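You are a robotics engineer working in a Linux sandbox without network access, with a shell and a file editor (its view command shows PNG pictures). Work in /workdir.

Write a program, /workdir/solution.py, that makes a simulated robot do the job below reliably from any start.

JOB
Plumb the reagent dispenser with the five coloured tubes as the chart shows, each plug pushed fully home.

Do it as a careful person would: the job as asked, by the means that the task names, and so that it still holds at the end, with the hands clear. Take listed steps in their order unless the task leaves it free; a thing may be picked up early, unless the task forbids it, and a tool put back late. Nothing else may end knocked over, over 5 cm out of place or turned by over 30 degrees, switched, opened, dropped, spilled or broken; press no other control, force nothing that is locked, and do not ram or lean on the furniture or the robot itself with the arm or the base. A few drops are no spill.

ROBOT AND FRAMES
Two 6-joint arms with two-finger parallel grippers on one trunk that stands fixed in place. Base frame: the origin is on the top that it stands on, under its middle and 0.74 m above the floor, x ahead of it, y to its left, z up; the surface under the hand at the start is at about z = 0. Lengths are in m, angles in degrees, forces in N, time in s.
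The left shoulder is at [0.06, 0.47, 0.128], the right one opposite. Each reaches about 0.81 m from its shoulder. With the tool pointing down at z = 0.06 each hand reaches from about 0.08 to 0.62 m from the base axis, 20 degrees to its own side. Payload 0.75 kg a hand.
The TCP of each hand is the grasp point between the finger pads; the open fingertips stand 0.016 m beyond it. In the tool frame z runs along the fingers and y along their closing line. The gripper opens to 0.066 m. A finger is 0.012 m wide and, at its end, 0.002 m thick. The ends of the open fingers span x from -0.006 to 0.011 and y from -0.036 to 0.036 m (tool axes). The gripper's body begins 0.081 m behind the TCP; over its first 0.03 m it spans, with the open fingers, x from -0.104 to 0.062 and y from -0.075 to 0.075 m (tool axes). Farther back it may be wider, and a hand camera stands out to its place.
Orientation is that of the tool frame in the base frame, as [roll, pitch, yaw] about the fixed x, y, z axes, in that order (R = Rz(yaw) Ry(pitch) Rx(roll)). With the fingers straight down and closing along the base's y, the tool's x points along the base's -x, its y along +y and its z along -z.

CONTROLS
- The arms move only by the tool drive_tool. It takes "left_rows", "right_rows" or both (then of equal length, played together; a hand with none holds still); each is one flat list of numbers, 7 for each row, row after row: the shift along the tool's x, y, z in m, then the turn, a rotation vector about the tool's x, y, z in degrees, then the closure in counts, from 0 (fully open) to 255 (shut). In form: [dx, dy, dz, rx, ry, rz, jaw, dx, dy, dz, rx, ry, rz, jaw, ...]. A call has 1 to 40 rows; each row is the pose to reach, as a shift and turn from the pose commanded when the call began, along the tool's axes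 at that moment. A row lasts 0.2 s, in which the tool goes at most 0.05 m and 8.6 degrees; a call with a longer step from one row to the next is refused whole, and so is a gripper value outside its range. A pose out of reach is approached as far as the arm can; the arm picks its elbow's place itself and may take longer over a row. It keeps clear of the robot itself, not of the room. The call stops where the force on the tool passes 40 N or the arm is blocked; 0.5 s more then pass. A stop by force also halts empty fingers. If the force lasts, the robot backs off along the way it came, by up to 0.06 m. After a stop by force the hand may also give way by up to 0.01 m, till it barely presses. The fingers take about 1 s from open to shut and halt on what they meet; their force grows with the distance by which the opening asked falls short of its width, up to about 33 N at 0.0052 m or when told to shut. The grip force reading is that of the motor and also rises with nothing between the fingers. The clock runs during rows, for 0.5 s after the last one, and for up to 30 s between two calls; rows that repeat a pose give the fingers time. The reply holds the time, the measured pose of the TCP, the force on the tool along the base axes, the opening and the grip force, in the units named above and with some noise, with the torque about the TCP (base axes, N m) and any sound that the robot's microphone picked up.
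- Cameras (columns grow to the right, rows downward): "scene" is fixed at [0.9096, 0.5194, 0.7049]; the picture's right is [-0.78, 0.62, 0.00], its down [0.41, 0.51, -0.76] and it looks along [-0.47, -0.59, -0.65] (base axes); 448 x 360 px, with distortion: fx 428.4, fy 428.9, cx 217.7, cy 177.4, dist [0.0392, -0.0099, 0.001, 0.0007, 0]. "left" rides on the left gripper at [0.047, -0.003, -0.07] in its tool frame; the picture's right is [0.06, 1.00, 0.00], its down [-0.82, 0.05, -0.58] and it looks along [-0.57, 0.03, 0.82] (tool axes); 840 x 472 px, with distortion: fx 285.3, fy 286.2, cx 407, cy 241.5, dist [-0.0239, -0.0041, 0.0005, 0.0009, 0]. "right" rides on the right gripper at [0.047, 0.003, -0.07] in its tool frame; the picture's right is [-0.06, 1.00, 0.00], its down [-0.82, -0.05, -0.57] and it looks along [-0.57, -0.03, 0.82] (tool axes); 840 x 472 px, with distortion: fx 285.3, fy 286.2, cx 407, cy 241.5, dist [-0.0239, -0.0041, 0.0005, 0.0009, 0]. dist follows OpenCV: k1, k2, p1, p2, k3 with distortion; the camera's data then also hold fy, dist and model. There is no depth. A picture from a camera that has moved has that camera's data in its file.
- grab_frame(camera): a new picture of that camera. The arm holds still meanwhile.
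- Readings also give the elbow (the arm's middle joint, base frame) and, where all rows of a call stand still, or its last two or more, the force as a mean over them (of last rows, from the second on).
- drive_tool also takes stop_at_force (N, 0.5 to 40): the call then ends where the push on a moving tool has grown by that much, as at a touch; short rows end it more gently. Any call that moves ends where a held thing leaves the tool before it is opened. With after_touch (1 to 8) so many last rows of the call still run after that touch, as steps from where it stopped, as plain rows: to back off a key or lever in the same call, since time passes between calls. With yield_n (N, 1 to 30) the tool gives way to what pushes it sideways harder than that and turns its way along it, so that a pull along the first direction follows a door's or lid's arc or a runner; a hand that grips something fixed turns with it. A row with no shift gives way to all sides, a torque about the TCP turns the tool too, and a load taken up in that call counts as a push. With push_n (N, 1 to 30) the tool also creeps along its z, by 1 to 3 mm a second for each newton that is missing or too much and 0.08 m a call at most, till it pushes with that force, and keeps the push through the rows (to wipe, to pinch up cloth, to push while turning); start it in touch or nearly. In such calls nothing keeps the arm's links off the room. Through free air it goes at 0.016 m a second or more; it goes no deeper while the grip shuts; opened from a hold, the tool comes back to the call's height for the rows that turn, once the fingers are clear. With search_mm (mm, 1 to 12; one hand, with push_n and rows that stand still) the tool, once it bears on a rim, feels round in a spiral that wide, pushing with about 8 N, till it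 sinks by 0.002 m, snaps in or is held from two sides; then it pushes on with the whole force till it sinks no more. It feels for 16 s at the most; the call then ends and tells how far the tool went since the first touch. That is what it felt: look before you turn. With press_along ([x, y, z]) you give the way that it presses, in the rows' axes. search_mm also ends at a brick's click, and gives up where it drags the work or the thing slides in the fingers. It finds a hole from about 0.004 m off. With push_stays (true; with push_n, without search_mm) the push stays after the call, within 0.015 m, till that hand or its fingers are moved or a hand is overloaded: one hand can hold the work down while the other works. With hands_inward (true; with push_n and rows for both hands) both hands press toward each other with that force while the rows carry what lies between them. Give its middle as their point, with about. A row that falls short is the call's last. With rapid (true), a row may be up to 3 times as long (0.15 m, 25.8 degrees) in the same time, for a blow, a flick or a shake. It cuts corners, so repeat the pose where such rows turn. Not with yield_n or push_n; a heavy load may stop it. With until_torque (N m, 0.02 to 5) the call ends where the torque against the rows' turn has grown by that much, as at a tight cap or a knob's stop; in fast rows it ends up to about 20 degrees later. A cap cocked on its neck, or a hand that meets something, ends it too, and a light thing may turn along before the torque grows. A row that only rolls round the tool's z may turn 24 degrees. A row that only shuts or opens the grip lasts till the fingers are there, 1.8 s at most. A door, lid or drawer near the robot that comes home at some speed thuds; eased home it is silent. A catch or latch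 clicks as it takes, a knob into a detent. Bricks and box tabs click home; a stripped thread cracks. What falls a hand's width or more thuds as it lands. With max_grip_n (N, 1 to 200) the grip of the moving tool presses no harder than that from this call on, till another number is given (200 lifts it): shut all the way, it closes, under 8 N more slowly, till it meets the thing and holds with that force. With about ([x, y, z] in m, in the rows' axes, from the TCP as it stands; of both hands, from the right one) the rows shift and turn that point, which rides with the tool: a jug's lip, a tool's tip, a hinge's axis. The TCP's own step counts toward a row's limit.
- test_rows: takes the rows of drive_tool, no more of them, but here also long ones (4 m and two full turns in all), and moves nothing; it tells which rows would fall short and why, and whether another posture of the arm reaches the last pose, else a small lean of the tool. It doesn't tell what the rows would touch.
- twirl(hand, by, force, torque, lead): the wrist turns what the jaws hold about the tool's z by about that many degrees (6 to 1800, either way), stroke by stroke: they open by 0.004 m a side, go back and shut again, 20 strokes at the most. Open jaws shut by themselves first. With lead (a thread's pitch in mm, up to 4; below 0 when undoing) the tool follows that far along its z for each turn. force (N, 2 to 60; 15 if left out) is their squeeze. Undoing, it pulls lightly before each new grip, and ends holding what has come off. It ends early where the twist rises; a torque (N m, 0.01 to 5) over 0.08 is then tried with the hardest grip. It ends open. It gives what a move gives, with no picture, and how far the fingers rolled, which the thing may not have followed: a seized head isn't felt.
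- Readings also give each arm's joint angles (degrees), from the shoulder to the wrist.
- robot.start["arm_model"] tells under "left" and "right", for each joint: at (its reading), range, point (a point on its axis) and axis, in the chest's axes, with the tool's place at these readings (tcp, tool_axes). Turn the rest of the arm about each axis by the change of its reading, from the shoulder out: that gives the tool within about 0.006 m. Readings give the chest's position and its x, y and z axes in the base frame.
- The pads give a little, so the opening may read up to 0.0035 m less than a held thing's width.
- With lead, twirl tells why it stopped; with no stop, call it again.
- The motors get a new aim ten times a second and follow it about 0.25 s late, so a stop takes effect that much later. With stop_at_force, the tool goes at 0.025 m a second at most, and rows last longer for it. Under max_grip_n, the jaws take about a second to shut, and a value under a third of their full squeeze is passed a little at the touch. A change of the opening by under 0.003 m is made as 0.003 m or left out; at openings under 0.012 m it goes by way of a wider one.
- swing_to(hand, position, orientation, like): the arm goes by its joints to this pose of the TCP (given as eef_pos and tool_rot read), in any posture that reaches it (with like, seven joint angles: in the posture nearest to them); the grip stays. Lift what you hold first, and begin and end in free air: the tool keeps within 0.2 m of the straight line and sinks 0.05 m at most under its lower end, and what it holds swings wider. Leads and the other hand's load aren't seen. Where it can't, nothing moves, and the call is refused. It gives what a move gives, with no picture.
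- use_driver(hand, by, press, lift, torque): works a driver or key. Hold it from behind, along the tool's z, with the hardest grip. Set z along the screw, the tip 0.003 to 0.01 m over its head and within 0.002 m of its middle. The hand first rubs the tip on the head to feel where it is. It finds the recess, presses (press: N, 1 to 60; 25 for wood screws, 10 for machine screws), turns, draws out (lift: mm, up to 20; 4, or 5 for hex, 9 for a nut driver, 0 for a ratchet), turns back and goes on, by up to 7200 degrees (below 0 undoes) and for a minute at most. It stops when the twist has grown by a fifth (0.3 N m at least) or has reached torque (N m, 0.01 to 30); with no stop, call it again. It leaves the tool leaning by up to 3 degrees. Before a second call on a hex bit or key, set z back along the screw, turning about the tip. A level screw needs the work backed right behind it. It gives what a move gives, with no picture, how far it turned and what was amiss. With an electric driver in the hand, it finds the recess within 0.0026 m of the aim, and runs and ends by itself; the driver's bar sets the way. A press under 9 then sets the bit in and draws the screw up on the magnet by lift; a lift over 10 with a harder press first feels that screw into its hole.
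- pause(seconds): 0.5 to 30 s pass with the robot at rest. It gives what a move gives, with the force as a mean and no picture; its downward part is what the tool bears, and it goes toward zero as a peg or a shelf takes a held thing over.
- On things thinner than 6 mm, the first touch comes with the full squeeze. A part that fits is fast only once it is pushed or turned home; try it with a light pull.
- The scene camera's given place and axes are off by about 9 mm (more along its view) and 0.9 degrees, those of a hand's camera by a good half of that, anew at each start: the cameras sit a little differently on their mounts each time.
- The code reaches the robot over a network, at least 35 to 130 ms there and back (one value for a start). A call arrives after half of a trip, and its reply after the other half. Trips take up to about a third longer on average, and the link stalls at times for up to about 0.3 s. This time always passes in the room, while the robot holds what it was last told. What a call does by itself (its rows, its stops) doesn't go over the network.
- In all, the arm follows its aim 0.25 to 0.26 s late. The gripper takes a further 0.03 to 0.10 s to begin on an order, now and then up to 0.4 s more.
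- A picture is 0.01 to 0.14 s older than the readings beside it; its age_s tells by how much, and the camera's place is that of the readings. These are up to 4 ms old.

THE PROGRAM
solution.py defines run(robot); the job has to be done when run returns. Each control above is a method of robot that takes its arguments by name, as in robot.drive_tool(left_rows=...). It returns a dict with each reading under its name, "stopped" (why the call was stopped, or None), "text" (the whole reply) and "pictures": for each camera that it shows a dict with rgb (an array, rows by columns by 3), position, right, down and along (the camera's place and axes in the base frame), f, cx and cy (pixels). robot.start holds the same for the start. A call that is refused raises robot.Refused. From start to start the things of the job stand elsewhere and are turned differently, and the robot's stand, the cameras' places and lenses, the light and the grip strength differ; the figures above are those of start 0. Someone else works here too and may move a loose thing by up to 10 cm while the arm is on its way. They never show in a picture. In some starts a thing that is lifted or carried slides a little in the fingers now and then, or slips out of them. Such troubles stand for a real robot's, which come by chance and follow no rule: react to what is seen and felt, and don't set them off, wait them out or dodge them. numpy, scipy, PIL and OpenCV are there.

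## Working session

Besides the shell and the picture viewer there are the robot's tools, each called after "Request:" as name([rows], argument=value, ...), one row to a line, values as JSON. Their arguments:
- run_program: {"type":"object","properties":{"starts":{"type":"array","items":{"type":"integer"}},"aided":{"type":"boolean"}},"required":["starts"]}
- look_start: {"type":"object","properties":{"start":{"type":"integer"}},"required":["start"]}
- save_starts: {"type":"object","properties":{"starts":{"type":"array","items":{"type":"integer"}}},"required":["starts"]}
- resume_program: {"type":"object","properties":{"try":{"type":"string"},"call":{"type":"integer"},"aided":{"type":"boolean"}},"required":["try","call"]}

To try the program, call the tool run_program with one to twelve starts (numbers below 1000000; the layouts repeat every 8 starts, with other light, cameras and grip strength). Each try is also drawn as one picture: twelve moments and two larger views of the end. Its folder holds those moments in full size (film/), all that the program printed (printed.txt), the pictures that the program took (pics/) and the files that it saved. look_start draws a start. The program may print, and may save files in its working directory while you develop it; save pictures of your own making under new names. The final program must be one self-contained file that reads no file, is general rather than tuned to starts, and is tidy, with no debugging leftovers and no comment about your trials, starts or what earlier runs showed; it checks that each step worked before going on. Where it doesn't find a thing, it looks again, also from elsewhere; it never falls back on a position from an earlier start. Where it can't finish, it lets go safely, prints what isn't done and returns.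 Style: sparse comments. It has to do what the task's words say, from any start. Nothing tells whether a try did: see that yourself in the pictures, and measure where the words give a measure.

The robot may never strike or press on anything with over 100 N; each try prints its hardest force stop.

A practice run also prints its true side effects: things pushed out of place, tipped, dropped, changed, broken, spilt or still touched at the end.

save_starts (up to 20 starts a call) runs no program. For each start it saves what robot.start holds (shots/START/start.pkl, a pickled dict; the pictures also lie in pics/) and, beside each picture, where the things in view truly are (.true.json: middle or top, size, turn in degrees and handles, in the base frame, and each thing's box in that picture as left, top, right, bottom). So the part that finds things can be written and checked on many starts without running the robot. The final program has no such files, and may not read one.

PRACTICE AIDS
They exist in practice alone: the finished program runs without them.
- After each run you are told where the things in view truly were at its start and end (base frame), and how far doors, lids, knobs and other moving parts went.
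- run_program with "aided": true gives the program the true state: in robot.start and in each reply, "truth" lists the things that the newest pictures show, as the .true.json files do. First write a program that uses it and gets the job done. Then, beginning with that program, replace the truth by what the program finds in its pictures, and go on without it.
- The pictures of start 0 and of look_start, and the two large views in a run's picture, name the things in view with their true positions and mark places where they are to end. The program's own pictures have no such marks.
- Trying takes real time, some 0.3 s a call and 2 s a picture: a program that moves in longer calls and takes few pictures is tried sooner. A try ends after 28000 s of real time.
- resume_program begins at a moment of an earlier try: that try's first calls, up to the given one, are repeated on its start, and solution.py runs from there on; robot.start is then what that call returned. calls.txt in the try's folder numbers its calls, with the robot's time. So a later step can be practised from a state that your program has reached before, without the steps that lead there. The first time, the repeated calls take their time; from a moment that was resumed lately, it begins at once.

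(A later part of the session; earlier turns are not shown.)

```bash
cd /workdir; ls; ls src dev runs; wc -l src/*.py; cat src/p1_geom.py
```

```text
dev
pics
runs
shots
solution.py
src
start0
tmp
dev:
__pycache__
ba0.py
ba1.pkl
ba1.py
ba2.pkl
ba2.py
cam.py
collect.py
core.py
draw.py
fits.pkl
kin.py
lib0.py
mont.py
plot.py
t1.py
t2.py
t3.py
t4.py
t5.py

runs:
002_start2
003_start9
004_start1
004_start9
005_start9
007_start2
007_start7
007_start9

src:
p1_geom.py
p2_model.py
p3_vision.py
p4_plugs.py
  261 src/p1_geom.py
   26 src/p2_model.py
  305 src/p3_vision.py
   38 src/p4_plugs.py
  630 total
"""Plumbs the reagent dispenser: five tubes, ten plugs, each pushed home and checked by eye."""
import copy
import itertools

import cv2
import numpy as np
from scipy import ndimage
from scipy.spatial.transform import Rotation

UP = np.array([0.0, 0.0, 1.0])
SIDES = ("left", "right")


# ---------------------------------------------------------------- geometry

def unit(v):
    v = np.asarray(v, float)
    return v / np.maximum(np.linalg.norm(v, axis=-1, keepdims=True), 1e-12)


def norm(v):
    return np.linalg.norm(v, axis=-1)


def turn(vector):
    return Rotation.from_rotvec(vector).as_matrix()


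def turn_vector(matrix):
    return Rotation.from_matrix(matrix).as_rotvec()


def about(axis, degrees):
    a = np.radians(degrees)
    i, j = (axis + 1) % 3, (axis + 2) % 3
    m = np.zeros(np.shape(a) + (3, 3))
    m[..., axis, axis] = 1
    m[..., i, i] = m[..., j, j] = np.cos(a)
    m[..., j, i] = np.sin(a)
    m[..., i, j] = -np.sin(a)
    return m


def rx(degrees):
    return about(0, degrees)


def ry(degrees):
    return about(1, degrees)


def rz(degrees):
    return about(2, degrees)


def apply(matrix, v):
    return np.einsum("...ij,...j->...i", matrix, v)


def heading(v):
    return np.degrees(np.arctan2(v[..., 1], v[..., 0]))


def level(degrees):
    return rz(degrees)[..., 0]


def wrap(degrees):
    return (degrees + 180) % 360 - 180


def angle(a, b):
    return np.degrees(np.arccos(np.clip(np.sum(unit(a) * unit(b), -1), -1, 1)))


def orthonormal(matrix):
    u, _, v = np.linalg.svd(matrix)
    return u @ v


def grid(**ranges):
    mesh = np.meshgrid(*ranges.values(), indexing="ij")
    return {name: m.ravel().astype(float) for name, m in zip(ranges, mesh)}


class Pose:
    """A rigid frame, or an array of them."""

    def __init__(self, p=(0, 0, 0), R=np.eye(3)):
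        self.p, self.R = np.asarray(p, float), np.asarray(R, float)

    def __matmul__(self, other):
        return Pose(self.p + apply(self.R, other.p), self.R @ other.R)

    def __getitem__(self, index):
        return Pose(self.p[index], self.R[index])

    def inverse(self):
        back = np.swapaxes(self.R, -1, -2)
        return Pose(-apply(back, self.p), back)

    def out(self, points):
        return self.p + np.asarray(points, float) @ self.R.T

    def into(self, points):
        return (np.asarray(points, float) - self.p) @ self.R

    def shifted(self, v):
        return Pose(self.p + v, self.R)

    def nudged(self, step):
        return Pose(self.p + step[:3], turn(step[3:6]) @ self.R)

    def step_to(self, other):
        return np.r_[other.p - self.p, turn_vector(other.R @ self.R.T)]

    def line_to(self, other, shift=0.01, degrees=3.0):
        step = self.step_to(other)
        count = int(np.ceil(max(norm(step[:3]) / shift, np.degrees(norm(step[3:])) / degrees, 1)))
        part = np.arange(1, count + 1)[:, None] / count
        return Pose(self.p + part * step[:3], turn(part * step[3:]) @ self.R)


class Box:
    def __init__(self, x, y, z, frame=Pose()):
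        self.lo, self.hi = np.array([x, y, z], float).T
        self.frame = frame

    def placed(self, frame):
        return Box(*zip(self.lo, self.hi), frame @ self.frame)

    def distance(self, points):
        d = np.abs(self.frame.into(points) - (self.lo + self.hi) / 2) - (self.hi - self.lo) / 2
        return norm(np.maximum(d, 0)) + np.minimum(d.max(-1), 0)

    def hides(self, eye, points):
        o = self.frame.into(eye)
        d = self.frame.into(points) - o
        d = np.where(np.abs(d) < 1e-9, 1e-9, d)
        a, b = (self.lo + 5e-4 - o) / d, (self.hi - 5e-4 - o) / d
        near, far = np.minimum(a, b).max(-1), np.maximum(a, b).min(-1)
        return (near < far) & (near < 1) & (far > 0)


class Post:
    """A cylinder along the z axis of its frame."""

    def __init__(self, xy, radius, z, frame=Pose()):
        self.xy, self.radius, self.z, self.frame = np.array(xy, float), radius, np.array(z, float), frame

    def placed(self, frame):
        return Post(self.xy, self.radius, self.z, frame @ self.frame)

    def distance(self, points):
        p = self.frame.into(points)
        side = norm(p[..., :2] - self.xy) - self.radius
        end = np.maximum(self.z[0] - p[..., 2], p[..., 2] - self.z[1])
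        return np.hypot(np.maximum(side, 0), np.maximum(end, 0)) + np.minimum(np.maximum(side, end), 0)

    def hides(self, eye, points):
        o = self.frame.into(eye)
        d = self.frame.into(points) - o
        off = o[:2] - self.xy
        a = np.maximum(np.sum(d[..., :2] ** 2, -1), 1e-12)
        b = d[..., :2] @ off
        disc = b * b - a * (off @ off - (self.radius - 3e-4) ** 2)
        root = np.sqrt(np.maximum(disc, 0))
        dz = np.where(np.abs(d[..., 2]) < 1e-9, 1e-9, d[..., 2])
        t0, t1 = (self.z[0] + 3e-4 - o[2]) / dz, (self.z[1] - 3e-4 - o[2]) / dz
        near = np.maximum((-b - root) / a, np.minimum(t0, t1))
        far = np.minimum((-b + root) / a, np.maximum(t0, t1))
        return (disc > 0) & (near < far) & (near < 1) & (far > 0)


def distance_to(solids, points):
    d = np.full(np.shape(points)[:-1], 1.0)
    for solid in solids:
        d = np.minimum(d, solid.distance(points))
    return d


def hidden_by(solids, eye, points):
    hidden = np.zeros(np.shape(points)[:-1], bool)
    for solid in solids:
        hidden |= solid.hides(eye, points)
    return hidden


# ---------------------------------------------------------------- arm geometry

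UPPER_ARM = np.array([0.0596, 0.0, 0.3])
FOREARM = 0.3
HAND = 0.2
REAL_JOINTS = [0, 1, 3, 4, 5, 6]
FULL_GAP = 0.066


class Chain:
    """Kinematics of one arm, for arrays of postures; only the wrist-bent-down branch is used."""

    def __init__(self, start, side):
        model = start["arm_model"][side]
        self.sign = np.sign(model["axis"][0][2])
        self.shoulder = np.array(model["point"][1]) + start["chest position"]
        self.low, self.high = np.array(model["range"])[REAL_JOINTS].T + [[4.0], [-4.0]]
        self.low[2], self.low[4] = 22.0, 14.0

    def links(self, q):
        q = np.asarray(q, float)
        upper = rz(self.sign * q[..., 0]) @ ry(q[..., 1])
        fore = upper @ ry(q[..., 2])
        rolled = fore @ rz(self.sign * q[..., 3])
        R = rolled @ ry(q[..., 4]) @ rz(self.sign * q[..., 5])
        elbow = self.shoulder + upper @ UPPER_ARM
        wrist = elbow + FOREARM * fore[..., 2]
        return upper, rolled, elbow, wrist, Pose(wrist + HAND * R[..., 2], R)

    def tool(self, q):
        return self.links(q)[-1]

    def solve(self, pose):
        """Joint angles for the pose(s); NaN where out of reach."""
        w = pose.p - HAND * pose.R[..., 2] - self.shoulder
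        upper = norm(UPPER_ARM)
        crank = np.degrees(np.arctan2(UPPER_ARM[0], UPPER_ARM[2]))
        cosine = (np.sum(w * w, -1) - upper ** 2 - FOREARM ** 2) / (2 * upper * FOREARM)
        bend = np.arccos(np.where(np.abs(cosine) < 1, cosine, np.nan))
        lean = np.arctan2(norm(w[..., :2]), w[..., 2]) - np.arctan2(FOREARM * np.sin(bend), upper + FOREARM * np.cos(bend))
        lean, bend = np.degrees(lean) - crank, np.degrees(bend) + crank
        m = np.swapaxes(rz(heading(w)) @ ry(lean + bend), -1, -2) @ pose.R
        return np.stack([self.sign * heading(w), lean, bend,
                         self.sign * np.degrees(np.arctan2(m[..., 1, 2], m[..., 0, 2])),
                         np.degrees(np.arccos(np.clip(m[..., 2, 2], -1, 1))),
                         self.sign * np.degrees(np.arctan2(m[..., 2, 1], -m[..., 2, 0]))], -1)

    def slack(self, q):
        """Degrees to the nearest joint limit."""
        return np.nan_to_num(np.minimum(q - self.low, self.high - q).min(-1), nan=-180.0)

    def spheres(self, q, gap):
        """Centres and radii of spheres that cover the arm, without the fingertips."""
        upper, _, elbow, wrist, tool = self.links(q)
        hand, radii = hand_spheres(gap)
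        hand = tool.p[..., None, :] + hand @ np.swapaxes(tool.R, -1, -2)
        fore = wrist[..., None, :] + np.linspace(0, 1, 9)[:, None] * (elbow - wrist)[..., None, :]
        rod = self.shoulder + np.linspace(0.12, 0.3, 6)[:, None] * upper[..., None, :, 2]
        return np.concatenate([hand, fore, rod], -2), np.r_[radii, [0.04] * 7, 0.05, 0.055, [0.04] * 5, 0.05]


def hand_spheres(gap):
    parts = []
    for s in (-1, 1):
        for x, y, z, r in ((0.008, 0.009, -0.012, 0.009), (0.011, 0.013, -0.027, 0.011),
                           (0.016, 0.016, -0.043, 0.012), (0.012, 0.016, -0.06, 0.013)):
            parts += [(t * x, s * (gap / 2 + y), z, r) for t in (-1, 1)]
        parts += [(t * 0.016, s * y, -0.084, 0.013) for t in (-1, 1) for y in (0.012, 0.039, 0.066)]
        parts += [(x, s * 0.015, z, 0.015) for x, z in ((-0.092, -0.107), (-0.07, -0.118))]
    parts += [(0.048, 0, -0.081, 0.014), (-0.045, 0, -0.125, 0.015)]
    parts += [(0, 0, z, 0.036) for z in (-0.115, -0.145, -0.172)]
    parts = np.array(parts)
    return parts[:, :3], parts[:, 3]
```

```bash
cd /workdir; cat src/p2_model.py src/p3_vision.py src/p4_plugs.py
```

```text
# ---------------------------------------------------------------- the things, in their own frames

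# Dispenser frame: on the table under the row of ports, x to its front, y from the bottles to the nozzle.
PORTS = {"A": (-0.293, 0.119), "B": (-0.225, 0.119), "C": (-0.157, 0.119),
         "1": (-0.074, 0.060), "2": (-0.038, 0.060), "3": (-0.002, 0.060), "valve OUT": (0.034, 0.060),
         "pump IN": (0.100, 0.072), "pump OUT": (0.140, 0.072), "nozzle": (0.222, 0.106)}
COLLAR_RADIUS, COLLAR_HEIGHT, BORE_RADIUS = 0.0095, 0.005, 0.0034
CAP_RADIUS, CAP_Z = 0.021, (0.099, 0.114)
PLATE = Box((-0.045, 0.045), (-0.36, 0.284), (0, 0.005))
VALVE = Box((-0.03, 0.03), (-0.095, 0.055), (0.005, 0.055))
PUMP = Box((-0.03, 0.03), (0.078, 0.162), (0.005, 0.067))
RACK = Box((-0.03, 0.03), (-0.338, -0.112), (0.005, 0.097))
NOZZLE_HEAD = Box((-0.037, 0.021), (0.202, 0.242), (0.085, 0.101))
NOZZLE_STAND = Box((-0.037, 0.018), (0.206, 0.238), (0.005, 0.085))
CAPS = [Post((0, PORTS[name][0]), CAP_RADIUS, CAP_Z) for name in "ABC"]
COLLARS = [Post((0, y), COLLAR_RADIUS, (z - COLLAR_HEIGHT, z)) for y, z in PORTS.values()]
DISPENSER = [PLATE, VALVE, PUMP, RACK, NOZZLE_HEAD, NOZZLE_STAND] + CAPS + COLLARS
MAST = Post((0, 0), 0.05, (0, 1.0))

# Plug frame: in the middle of the hexagonal body, z toward the nose, y through two corners of the hexagon.
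BODY_HALF, BODY_RADIUS, BODY_FLAT = 0.011, 0.008, 0.007
NOSE = Post((0, 0), 0.003, (BODY_HALF, 0.021))
SLEEVE = Post((0, 0), 0.0035, (-0.019, -BODY_HALF))
TUBE_RADIUS = 0.002


# ---------------------------------------------------------------- pictures

HUES = {"red": (2, 10), "orange": (24, 10), "yellow": (46, 11), "green": (134, 28), "blue": (222, 8), "pump": (208, 10)}
WHITE, CHROMA = "white", "chroma"


class View:
    """One picture with its camera; `mask` is true where the robot's own fingers are in the way."""

    def __init__(self, picture):
        self.pose = Pose(picture["position"], orthonormal(np.array([picture[k] for k in ("right", "down", "along")]).T))
        self.focal = np.array([picture["f"], picture.get("fy", picture["f"])], float)
        self.centre = np.array([picture["cx"], picture["cy"]], float)
        self.dist = np.array(picture.get("dist", np.zeros(5)), float)
        rgb = cv2.GaussianBlur(np.asarray(picture["rgb"], np.float32), (0, 0), 0.6)
        pixels = rgb[::4, ::4].reshape(-1, 3)
        value = pixels.mean(1)
        grey = (value > 70) & (pixels.max(1) < 250) & (np.ptp(pixels, axis=1) < 0.25 * value)
        if grey.sum() > 200:
            rgb /= np.median(pixels[grey] / value[grey, None], 0)
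        self.rgb = rgb / max(np.percentile(value, 90), 120)
        self.mask = np.zeros(rgb.shape[:2], bool)
        self.layers = {}

    def at(self, pose):
        other = copy.copy(self)
        other.pose = pose
        return other

    def layer(self, name):
        if name not in self.layers:
            r, g, b = cv2.split(self.rgb)
            if name == WHITE:
                made = np.minimum(np.minimum(r, g), b)
            elif name == CHROMA:
                made = np.maximum(np.maximum(r, g), b) - self.layer(WHITE)
            elif name == "hsv":
                made = cv2.cvtColor(self.rgb, cv2.COLOR_RGB2HSV)
            else:
                hue, width = HUES[name]
                h, _, v = cv2.split(self.layer("hsv"))
                made = np.clip(2 * (1.25 - np.abs(wrap(h - hue)) / width), 0, 1) * self.layer(CHROMA) / (v + 0.08)
                made = np.clip(made / (0.4 if name == "pump" else 0.55), 0, 1.3)
            self.layers[name] = made.astype(np.float32)
        return self.layers[name]

    def depth(self, points):
        return self.pose.into(points)[..., 2]

    def project(self, points):
        """Pixels of the points; far outside the picture for those behind or beside the camera."""
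        p = self.pose.into(points)
        xy = p[..., :2] / np.maximum(p[..., 2:], 1e-4)
        x, y = xy[..., 0], xy[..., 1]
        k1, k2, p1, p2, k3 = self.dist
        r = np.minimum(x * x + y * y, 4.0)
        radial = 1 + r * (k1 + r * (k2 + r * k3))
        near = r < 4
        uv = np.stack([x * radial + near * (2 * p1 * x * y + p2 * (r + 2 * x * x)),
                       y * radial + near * (p1 * (r + 2 * y * y) + 2 * p2 * x * y)], -1)
        return np.where(p[..., 2:] > 1e-3, uv * self.focal + self.centre, -1e4).clip(-1e4, 1e4)

    def rays(self, uv):
        uv = np.asarray(uv, float)
        matrix = np.array([[self.focal[0], 0, self.centre[0]], [0, self.focal[1], self.centre[1]], [0, 0, 1]])
        xy = cv2.undistortPoints(uv.reshape(-1, 1, 2), matrix, self.dist).reshape(uv.shape)
        return unit(np.concatenate([xy, np.ones(xy.shape[:-1] + (1,))], -1)) @ self.pose.R.T

    def on_level(self, uv, z):
        rays = self.rays(uv)
        return self.pose.p + rays * (z - self.pose.p[2]) / np.minimum(rays[..., 2:], -1e-3)

    def shows(self, uv, margin=2):
        height, width = self.mask.shape
        u, v = np.round(uv[..., 0]).astype(int), np.round(uv[..., 1]).astype(int)
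        inside = (u >= margin) & (u < width - margin) & (v >= margin) & (v < height - margin)
        return inside & ~self.mask[v.clip(0, height - 1), u.clip(0, width - 1)]

    def pixel_rates(self, points, normals, pivot):
        """How far the points move along their picture normals, per shift and turn about the pivot."""
        p = self.pose.into(points)
        n = normals * self.focal / p[:, 2:]
        pull = np.c_[n, -np.sum(n * p[:, :2], 1) / p[:, 2]] @ self.pose.R.T
        return np.c_[pull, np.cross(points - pivot, pull)]


def sample(image, uv):
    flat = np.asarray(uv, np.float32).reshape(-1, 2)
    values = ndimage.map_coordinates(image, flat.T[::-1], order=1, mode="nearest")
    return values.reshape(np.shape(uv)[:-1])


class Edges:
    """Points on model outlines; `sign` tells whether the picture's `layer` rises (1) or falls (-1) toward `inside`."""

    def __init__(self, points, tangents, inside, layer, sign, weight=1.0):
        self.points, self.tangents, self.layer, self.sign, self.weight = points, tangents, layer, sign, weight
        self.inside = np.broadcast_to(inside, points.shape)

    def only(self, keep):
        return Edges(self.points[keep], self.tangents[keep], self.inside[keep], self.layer, self.sign, self.weight)

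    def placed(self, frame):
        return Edges(frame.out(self.points), self.tangents @ frame.R.T, frame.out(self.inside), self.layer, self.sign, self.weight)

    def measure(self, view, reach):
        """Points, outward picture normals, pixel offsets of the nearest good edge, and weights (0 where none)."""
        uv = view.project(self.points)
        along = unit(view.project(self.points + 1e-4 * self.tangents) - uv)
        normal = np.c_[along[:, 1], -along[:, 0]]
        inward = view.project(self.points + 1e-4 * unit(self.inside - self.points)) - uv
        normal *= np.where(np.sum(normal * inward, 1) > 0, -1, 1)[:, None]
        keep = view.shows(uv, 3) & view.shows(uv + 3 * normal) & view.shows(uv - 3 * normal)
        points, uv, along, normal = self.points[keep], uv[keep], along[keep], normal[keep]
        if not len(points):
            return points, normal, np.zeros(0), np.zeros(0)
        steps = np.arange(-np.ceil(reach) - 2, np.ceil(reach) + 2.1, 0.5)
        line = uv[:, None] + steps[:, None] * normal[:, None]
        profile = sum(sample(view.layer(self.layer), line + t * along[:, None]) for t in (-1, 0, 1)) / 3
        slope, steps = self.sign * (profile[:, :-4] - profile[:, 4:]), steps[2:-2]
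        peak = (slope[:, 1:-1] >= slope[:, :-2]) & (slope[:, 1:-1] > slope[:, 2:])
        score = peak * slope[:, 1:-1].clip(0, 0.3) * np.exp(-0.5 * (steps[1:-1] / reach) ** 2)
        best, row = score.argmax(1) + 1, np.arange(len(points))
        before, top, after = (slope[row, best + k] for k in (-1, 0, 1))
        offset = steps[best] + 0.25 * ((before - after) / np.minimum(before - 2 * top + after, -1e-6)).clip(-1, 1)
        weight = (score.max(1) > 0) * np.clip((top - 0.035) / 0.12, 0, 1)
        return points, normal, offset, weight * self.weight


def circle(centre, radius, count):
    out = level(np.arange(count) * 360 / count)
    return np.asarray(centre) + radius * out, np.cross(UP, out), out


def post_outline(post, eye, count, whole_top=False):
    top, tangents, out = circle(np.r_[post.xy, post.z[1]], post.radius, count)
    bottom = top - UP * np.ptp(post.z)
    facing = np.sum(out * (eye - top), 1) > 0
    use_top = whole_top | (facing != (eye[2] > post.z[1]))
    use_bottom = facing != (eye[2] < post.z[0])
    middle = np.r_[post.xy, post.z.mean()]
    points, directions = [top[use_top], bottom[use_bottom]], [tangents[use_top], tangents[use_bottom]]
    inside = [np.tile(np.r_[post.xy, post.z[1]] if whole_top else middle, (use_top.sum(), 1)), np.tile(middle, (use_bottom.sum(), 1))]
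    away = eye - middle
    if norm(away[:2]) > 2 * post.radius and abs(away[2]) < 1.5 * norm(away[:2]):
        spread = np.degrees(np.arccos(post.radius / norm(away[:2])))
        sides = middle + post.radius * level(heading(away) + np.array([-spread, spread]))
        sides = (sides[:, None] + np.ptp(post.z) * np.array([-0.25, 0, 0.25])[:, None] * UP).reshape(-1, 3)
        points, directions, inside = points + [sides], directions + [np.tile(UP, (6, 1))], inside + [np.tile(middle, (6, 1))]
    return np.vstack(points), np.vstack(directions), np.vstack(inside)


def box_outline(box, eye, spacing, lowest=0.012):
    ends = np.array([box.lo, box.hi])
    facing = np.array([eye < box.lo, eye > box.hi])
    points, tangents = [np.zeros((0, 3))], [np.zeros((0, 3))]
    for k, a, b in itertools.product(range(3), (0, 1), (0, 1)):
        i, j = (k + 1) % 3, (k + 2) % 3
        if facing[a, i] != facing[b, j]:
            line = np.zeros((max(int((box.hi[k] - box.lo[k]) / spacing), 2), 3))
            line[:, k] = np.linspace(box.lo[k] + 0.004, box.hi[k] - 0.004, len(line))
            line[:, i], line[:, j] = ends[a, i], ends[b, j]
            points.append(line[line[:, 2] > lowest])
            tangents.append(np.tile(np.eye(3)[k], (len(points[-1]), 1)))
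    return np.vstack(points), np.vstack(tangents), ends.mean(0)


def dispenser_edges(eye, plugged=()):
    """The outlines that an eye at this place in the dispenser's frame should see."""
    groups = [Edges(*box_outline(block, eye, 0.005), WHITE, -1, 0.5) for block in (VALVE, PUMP)]
    groups += [Edges(*post_outline(cap, eye, 28), CHROMA, 1, 0.4) for cap in CAPS]
    for name, collar in zip(PORTS, COLLARS):
        top = np.r_[collar.xy, collar.z[1]]
        groups.append(Edges(*post_outline(collar, eye, 24, whole_top=name != "nozzle"), WHITE, 1))
        if name not in plugged and eye[2] > top[2] + 0.1 * norm(eye - top):
            groups.append(Edges(*circle(top, BORE_RADIUS, 12)[:2], top, WHITE, -1))
    return [g.only(~hidden_by(DISPENSER[1:], eye, g.points)) for g in groups]


def merged(groups):
    kinds = {}
    for g in groups:
        kinds.setdefault((g.layer, g.sign, g.weight), []).append(g)
    return [Edges(*(np.vstack([getattr(g, k) for g in same]) for k in ("points", "tangents", "inside")), *kind)
            for kind, same in kinds.items()]


class Fit:
    """A fitted frame with its information matrix and the share of its outline that was found."""

    def __init__(self, frame, info, found, share):
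        self.frame, self.info, self.found, self.share = frame, info, found, share


def fit_frame(views, outline, frame, pivot, prior, reaches, start=None):
    """Moves `frame` till its outline lies on the pictures' edges.

    `prior` is the information on a shift and a turn about `pivot` from `frame`; the search begins at `start`.
    """
    first = Pose(pivot).inverse() @ frame
    x = np.zeros(6) if start is None else Pose(pivot).step_to(start @ first.inverse())
    for reach in reaches:
        now = Pose(pivot).nudged(x) @ first
        rates, offsets, weights = [np.zeros((0, 6))], [np.zeros(0)], [np.zeros(0)]
        for view in views:
            for group in merged(outline(now.into(view.pose.p))):
                points, normals, offset, weight = group.placed(now).measure(view, reach)
                rates.append(view.pixel_rates(points, normals, pivot + x[:3]))
                offsets.append(offset)
                weights.append(weight)
        rates, offsets, weights = np.vstack(rates), np.concatenate(offsets), np.concatenate(weights)
        step = np.zeros(6)
        for scale in (reach, reach / 2, reach / 3, reach / 3):
            w = weights / (1 + ((offsets - rates @ step) / scale) ** 2) ** 2
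            info = rates.T * w @ rates
            step = np.linalg.solve(info + prior, rates.T * w @ offsets - prior @ x)
        x = np.r_[x[:3] + step[:3], turn_vector(turn(step[3:]) @ turn(x[3:]))]
    found = int(np.sum((weights > 0.1) & (np.abs(offsets - rates @ step) < 1.0)))
    return Fit(Pose(pivot).nudged(x) @ first, info, found, found / max(len(offsets), 1))


def spread(metres, degrees):
    return np.diag(np.r_[np.broadcast_to(metres, 3), np.radians(np.broadcast_to(degrees, 3))] ** -2.0)


def dispenser_marks():
    """Surface points of the dispenser by what they look like."""
    marks = {colour: circle(np.r_[cap.xy, cap.z[1]], 0.016, 10)[0] for colour, cap in zip(("red", "yellow", "blue"), CAPS)}
    marks["collar"] = np.vstack([circle((0, y, z), 0.0065, 4)[0] for y, z in PORTS.values()])
    for name, block in (("dark", VALVE), ("pump", PUMP)):
        g = grid(x=(-0.023, -0.015), y=np.linspace(block.lo[1] + 0.006, block.hi[1] - 0.006, 6))
        top = np.c_[g["x"], g["y"], np.full(len(g["x"]), block.hi[2])]
        ys = np.array([y for y, _ in PORTS.values() if block.lo[1] < y < block.hi[1]])
        between = [(0, y, block.hi[2]) for y in np.r_[ys - 0.016, ys + 0.016]]
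        front = [(block.hi[0], y, 0.012) for y in g["y"][:6]]
        marks[name] = np.vstack([top, between, front])
    return marks


def mark_map(view, name, blur):
    key = (name, blur)
    if key not in view.layers:
        white, chroma = view.layer(WHITE), view.layer(CHROMA)
        if name == "collar":
            made = np.clip((white - 0.4) / 0.3, 0, 1)
        elif name == "dark":
            made = np.clip((0.55 - white - 2 * chroma) / 0.15, 0, 1)
        else:
            made = view.layer(name).clip(0, 1)
        view.layers[key] = cv2.GaussianBlur(made, (0, 0), blur)
    return view.layers[key]


def mark_score(view, pixels, blur):
    """How well the marks match at these pixels (name: array of trials x marks x 2); unseen marks count as neutral."""
    total = 0
    for name, uv in pixels.items():
        image = mark_map(view, name, blur)
        u, v = (np.round(uv[..., k]).astype(int).clip(0, image.shape[1 - k] - 1) for k in (0, 1))
        total = total + np.sum(view.shows(uv) * (image[v, u] - 0.35), -1)
    return total


def seen_marks(eye):
    return {name: points[~hidden_by(DISPENSER, eye, points)] for name, points in dispenser_marks().items()}


def sight_dispenser(view, frame, metres, degrees, plugged=()):
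    """The camera's pose as the dispenser shows it, given how far off the view's own pose may be."""
    eye, start = view.pose.p, None
    if degrees > 1.2:
        marks = seen_marks(frame.into(eye))
        start = frame
        for reach, blur in ((2 * degrees + np.degrees(metres / 0.2), 4), (1.5, 2)):
            g = grid(a=np.linspace(-reach, reach, 13), b=np.linspace(-reach, reach, 13), c=np.linspace(-1, 1, 5) * min(reach, 5),
                     d=np.linspace(-1, 1, 3) * metres * blur / 4)
            turns = turn(np.radians(np.c_[g["a"], g["b"], g["c"]]) @ view.pose.R.T)
            shifts = g["d"][:, None] * view.pose.R[:, 2]
            pixels = {k: view.project(eye + shifts[:, None] + (start.out(p) - eye) @ np.swapaxes(turns, 1, 2)) for k, p in marks.items()}
            best = np.argmax(mark_score(view, pixels, blur) - 0.01 * (g["a"] ** 2 + g["b"] ** 2 + g["c"] ** 2))
            start = Pose(eye + shifts[best], turns[best]) @ start.shifted(-eye)
    fit = fit_frame([view], lambda e: dispenser_edges(e, plugged), frame, eye, spread(metres, degrees), (8, 6, 4, 3, 2, 2), start)
    return Fit(frame @ fit.frame.inverse() @ view.pose, fit.info, fit.found, fit.share)


def finger_corners(gap):
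    rings = [(0.017, -0.005, 0.005, 0.0, 0.0015), (0.0, -0.0105, 0.0095, 0.0005, 0.010), (-0.025, -0.02, 0.018, 0.002, 0.023),
             (-0.04, -0.026, 0.029, 0.003, 0.027)]
    one = np.array([(x, gap / 2 + y, z) for z, x0, x1, y0, y1 in rings for x in (x0, x1) for y in (y0, y1)]).reshape(4, 4, 3)
    return one, one * [1, -1, 1]


def mask_fingers(view, mount, gap, margin):
    mask = np.zeros(view.mask.shape, np.uint8)
    own = view.at(mount)
    for finger in finger_corners(gap):
        for a, b in zip(finger, finger[1:]):
            cv2.fillConvexPoly(mask, cv2.convexHull(own.project(np.vstack([a, b])).astype(np.int32)), 1)
        base = own.project(finger[-1])
        outer = np.sign(finger[0, 0, 1]) * 2000
        beyond = np.vstack([base, base + [outer, 0], base + [outer, 2000], base + [0, 2000]])
        cv2.fillConvexPoly(mask, cv2.convexHull(beyond.astype(np.int32)), 1)
    view.mask = cv2.dilate(mask, cv2.getStructuringElement(cv2.MORPH_ELLIPSE, (2 * margin + 1,) * 2)) > 0


# ---------------------------------------------------------------- plugs in pictures

def hexagon(z):
    return BODY_RADIUS * level(30 + 60 * np.arange(6)) + z * UP


def plug_edges(eye, colour):
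    """The outline of a plug's body for an eye at this place in the plug's frame."""
    ring = hexagon(0)
    following = np.roll(ring, -1, 0)
    facing = unit(ring + following) @ eye > BODY_RADIUS * np.cos(np.pi / 6)
    points, tangents = [np.zeros((0, 3))], [np.zeros((0, 3))]
    for k in range(6):
        if facing[k] != facing[k - 1]:
            points.append(ring[k] + np.linspace(-0.85, 0.85, 12)[:, None] * BODY_HALF * UP)
            tangents.append(np.tile(UP, (12, 1)))
        for end in (-1, 1):
            if facing[k] != (end * eye[2] > BODY_HALF):
                points.append(ring[k] + np.linspace(0.14, 0.86, 4)[:, None] * (following[k] - ring[k]) + end * BODY_HALF * UP)
                tangents.append(np.tile(unit(following[k] - ring[k]), (4, 1)))
    body = Edges(np.vstack(points), np.vstack(tangents), np.zeros(3), colour, 1)
    stem = Post((0, 0), SLEEVE.radius + 0.0008, (SLEEVE.z[0] - 0.004, SLEEVE.z[1]))
    through = eye + 3 * (body.points - eye)
    body = body.only(~stem.hides(eye, through) & ~NOSE.hides(eye, body.points))
    across = unit(np.cross(UP, eye))
    axis = np.linspace(SLEEVE.z[0] + 0.001, SLEEVE.z[1] - 0.002, 4)[:, None] * UP
    sleeve = Edges(np.vstack([axis + s * SLEEVE.radius * across for s in (-1, 1)]), np.tile(UP, (8, 1)), np.vstack([axis, axis]), colour, 1, 0.5)
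    hull = Post((0, 0), BODY_RADIUS + 0.0005, (-BODY_HALF - 0.001, BODY_HALF))
    return [body, sleeve.only(~hull.hides(eye, eye + 3 * (sleeve.points - eye)))]


def plug_frame(centre, axis):
    """A plug with this axis that lies on a flat; arrays allowed."""
    axis = unit(axis)
    y = unit(np.cross(axis, UP) + [0, 1e-9, 0])
    return Pose(centre, np.stack([np.cross(y, axis), y, axis], -1))
```

```bash
cd /workdir; cat dev/core.py dev/draw.py dev/mont.py dev/plot.py dev/collect.py
```

```text
import glob
for _f in sorted(glob.glob('/workdir/src/p*.py')): exec(compile(open(_f).read(),_f,'exec'),globals())
np.set_printoptions(precision=4,suppress=True,linewidth=170)
import pickle,json,time
from core import *
def canvas(view,scale=1):
    im=np.clip(view.rgb[...,::-1]*210,0,255).astype(np.uint8)
    im=cv2.resize(im,None,fx=scale,fy=scale,interpolation=cv2.INTER_CUBIC)
    m=cv2.resize(view.mask.astype(np.uint8),None,fx=scale,fy=scale,interpolation=cv2.INTER_NEAREST)
    cv2.drawContours(im,cv2.findContours(m,cv2.RETR_LIST,cv2.CHAIN_APPROX_NONE)[0],-1,(255,255,0),1)
    return im
def dots(im,view,P,col=(255,0,255),scale=1,r=1):
    for u in view.project(np.reshape(P,(-1,3))):
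        u=(u+.5)*scale-.5
        if -5<u[0]<im.shape[1]+5 and -5<u[1]<im.shape[0]+5: cv2.circle(im,tuple(np.round(u*16).astype(int).tolist()),r*16,col,-1,cv2.LINE_AA,4)
def readtool(st,s): return Pose(st[s+'_eef_pos'],Rotation.from_euler('xyz',st[s+'_tool_rot'],degrees=True).as_matrix())
import sys,cv2,numpy as np
def mont(files,out,cols=2,scale=1.0,crop=None):
    ims=[]
    for f in files:
        im=cv2.imread(f) if isinstance(f,str) else f
        if crop: im=im[crop[1]:crop[3],crop[0]:crop[2]]
        im=cv2.resize(im,None,fx=scale,fy=scale,interpolation=cv2.INTER_CUBIC if scale>1 else cv2.INTER_AREA)
        if isinstance(f,str): cv2.putText(im,f.split('/')[-1][:-4],(4,14),0,.5,(255,0,255),1)
        ims.append(im)
    H=max(i.shape[0] for i in ims);W=max(i.shape[1] for i in ims)
    o=np.zeros((H*((len(ims)+cols-1)//cols),W*cols,3),np.uint8)
    for k,i in enumerate(ims): o[k//cols*H:k//cols*H+i.shape[0],k%cols*W:k%cols*W+i.shape[1]]=i
    cv2.imwrite(out,o)
if __name__=='__main__':
    a=sys.argv[1:];crop=None
    if a[0].startswith('c'): crop=list(map(int,a.pop(0)[1:].split(',')))
    mont(a[2:],'/workdir/tmp/m.png',int(a[0]),float(a[1]),crop)
import cv2,numpy as np
COL=[(200,0,0),(0,0,220),(0,150,0),(0,150,200),(150,0,150),(0,0,0)]
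def panel(series,title='',W=420,H=280,pts=False,eq=False):
    im=np.full((H,W,3),255,np.uint8); X=np.concatenate([s[0] for s in series]);Y=np.concatenate([s[1] for s in series])
    x0,x1,y0,y1=X.min(),X.max()+1e-9,Y.min(),Y.max()+1e-9
    f=lambda x,y:(int(45+(x-x0)/(x1-x0)*(W-55)),int(H-20-(y-y0)/(y1-y0)*(H-40)))
    for y in np.linspace(y0,y1,5): cv2.line(im,f(x0,y),f(x1,y),(220,)*3); cv2.putText(im,'%.2f'%y,(0,f(x0,y)[1]),0,.38,(0,0,0))
    for x in np.linspace(x0,x1,5): cv2.putText(im,'%.3g'%x,(f(x,y0)[0]-12,H-4),0,.38,(0,0,0))
    for k,(x,y) in enumerate(series):
        P=[f(a,b) for a,b in zip(x,y)]
        for a in P: cv2.circle(im,a,2,COL[k%6],-1)
        if not pts:
            for a,b in zip(P,P[1:]): cv2.line(im,a,b,COL[k%6],1,cv2.LINE_AA)
    cv2.putText(im,title,(50,13),0,.45,(0,0,0)); return im
from core import *
def run(robot):
    st=robot.start; last=dict(st); log=[]
    bx=[t for t in st['truth'] if 'bottle' in t['name'] or 'chart' in t['name']][0]
    F=Pose([.125,.05,0]) if bx['centre'][0]<.13 else Pose([.375,0,0])
    W=[s.placed(F) for s in DISPENSER]+[MAST,Box((-1,1),(-1,1),(-1,.015))]
    if F.p[0]>.2: W+=[Box((-.2,0),(-.15,.4),(-.1,.31),Pose([.3,0,0],ry(-26)))]
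    ch={s:Chain(st,s) for s in SIDES}; rng=np.random.default_rng(int(st['left_eef_pos'][0]*1e4))
    Q=lambda s:np.array(last[s+'_joint angles'])[REAL_JOINTS]
    def clear(s,q,other=None):
        c,r=ch[s].spheres(q,.066); d=(distance_to(W,c)-r).min(-1)
        o='left' if s=='right' else 'right'; c2,r2=ch[o].spheres(Q(o),.066)
        return np.minimum(np.minimum(d,distance_to(W,ch[s].tool(q).p)-.03),(norm(c[...,None,:]-c2)-r[:,None]-r2).min((-1,-2))-.02)
    def go(s,q):
        t=ch[s].tool(q)
        r=robot.swing_to(hand=s,position=t.p.tolist(),orientation=Rotation.from_matrix(t.R).as_euler('xyz',degrees=True).tolist(),like=np.insert(q,2,0).tolist()); last.update(r)
    def look(s):
        r=robot.grab_frame(camera=s); log.append(dict(side=s,pic=r['pictures'][s],st={k:v for k,v in last.items() if k not in('pictures','text')},truth=r.get('truth')))
    park={s:ch[s].solve(Pose([.38,.42*(1 if s=='left' else -1),.25],ry(170))) for s in SIDES}
    for s in SIDES: look(s)
    for s in SIDES: go(s,park[s])
    for s in SIDES:
        n=0
        for it in range(20000):
            y=rng.uniform(-.15,.24) if s=='left' else rng.uniform(-.3,.12)
            aim=F.out([rng.uniform(0,.06),y,.05]); R=rz(rng.uniform(-180,180))@ry(rng.uniform(125,215))@rx(rng.uniform(-15,15))
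            d=R@unit([-.3,0,.95]); eye=aim-d*rng.uniform(.14,.33); q=ch[s].solve(Pose(eye-R@[.047,0,-.07],R))
            if ch[s].slack(q)<2: continue
            path=np.linspace(Q(s),q,25)
            if clear(s,q)<.04 or clear(s,path)[3:].min()<.035: continue
            try: go(s,q)
            except robot.Refused as e: continue
            look(s); n+=1
            if n>=26 and clear(s,np.linspace(Q(s),park[s],25))[3:].min()>.035: break
        go(s,park[s])
    pickle.dump(dict(log=log,start=st,F=F.p),open('cal.pkl','wb'))
```

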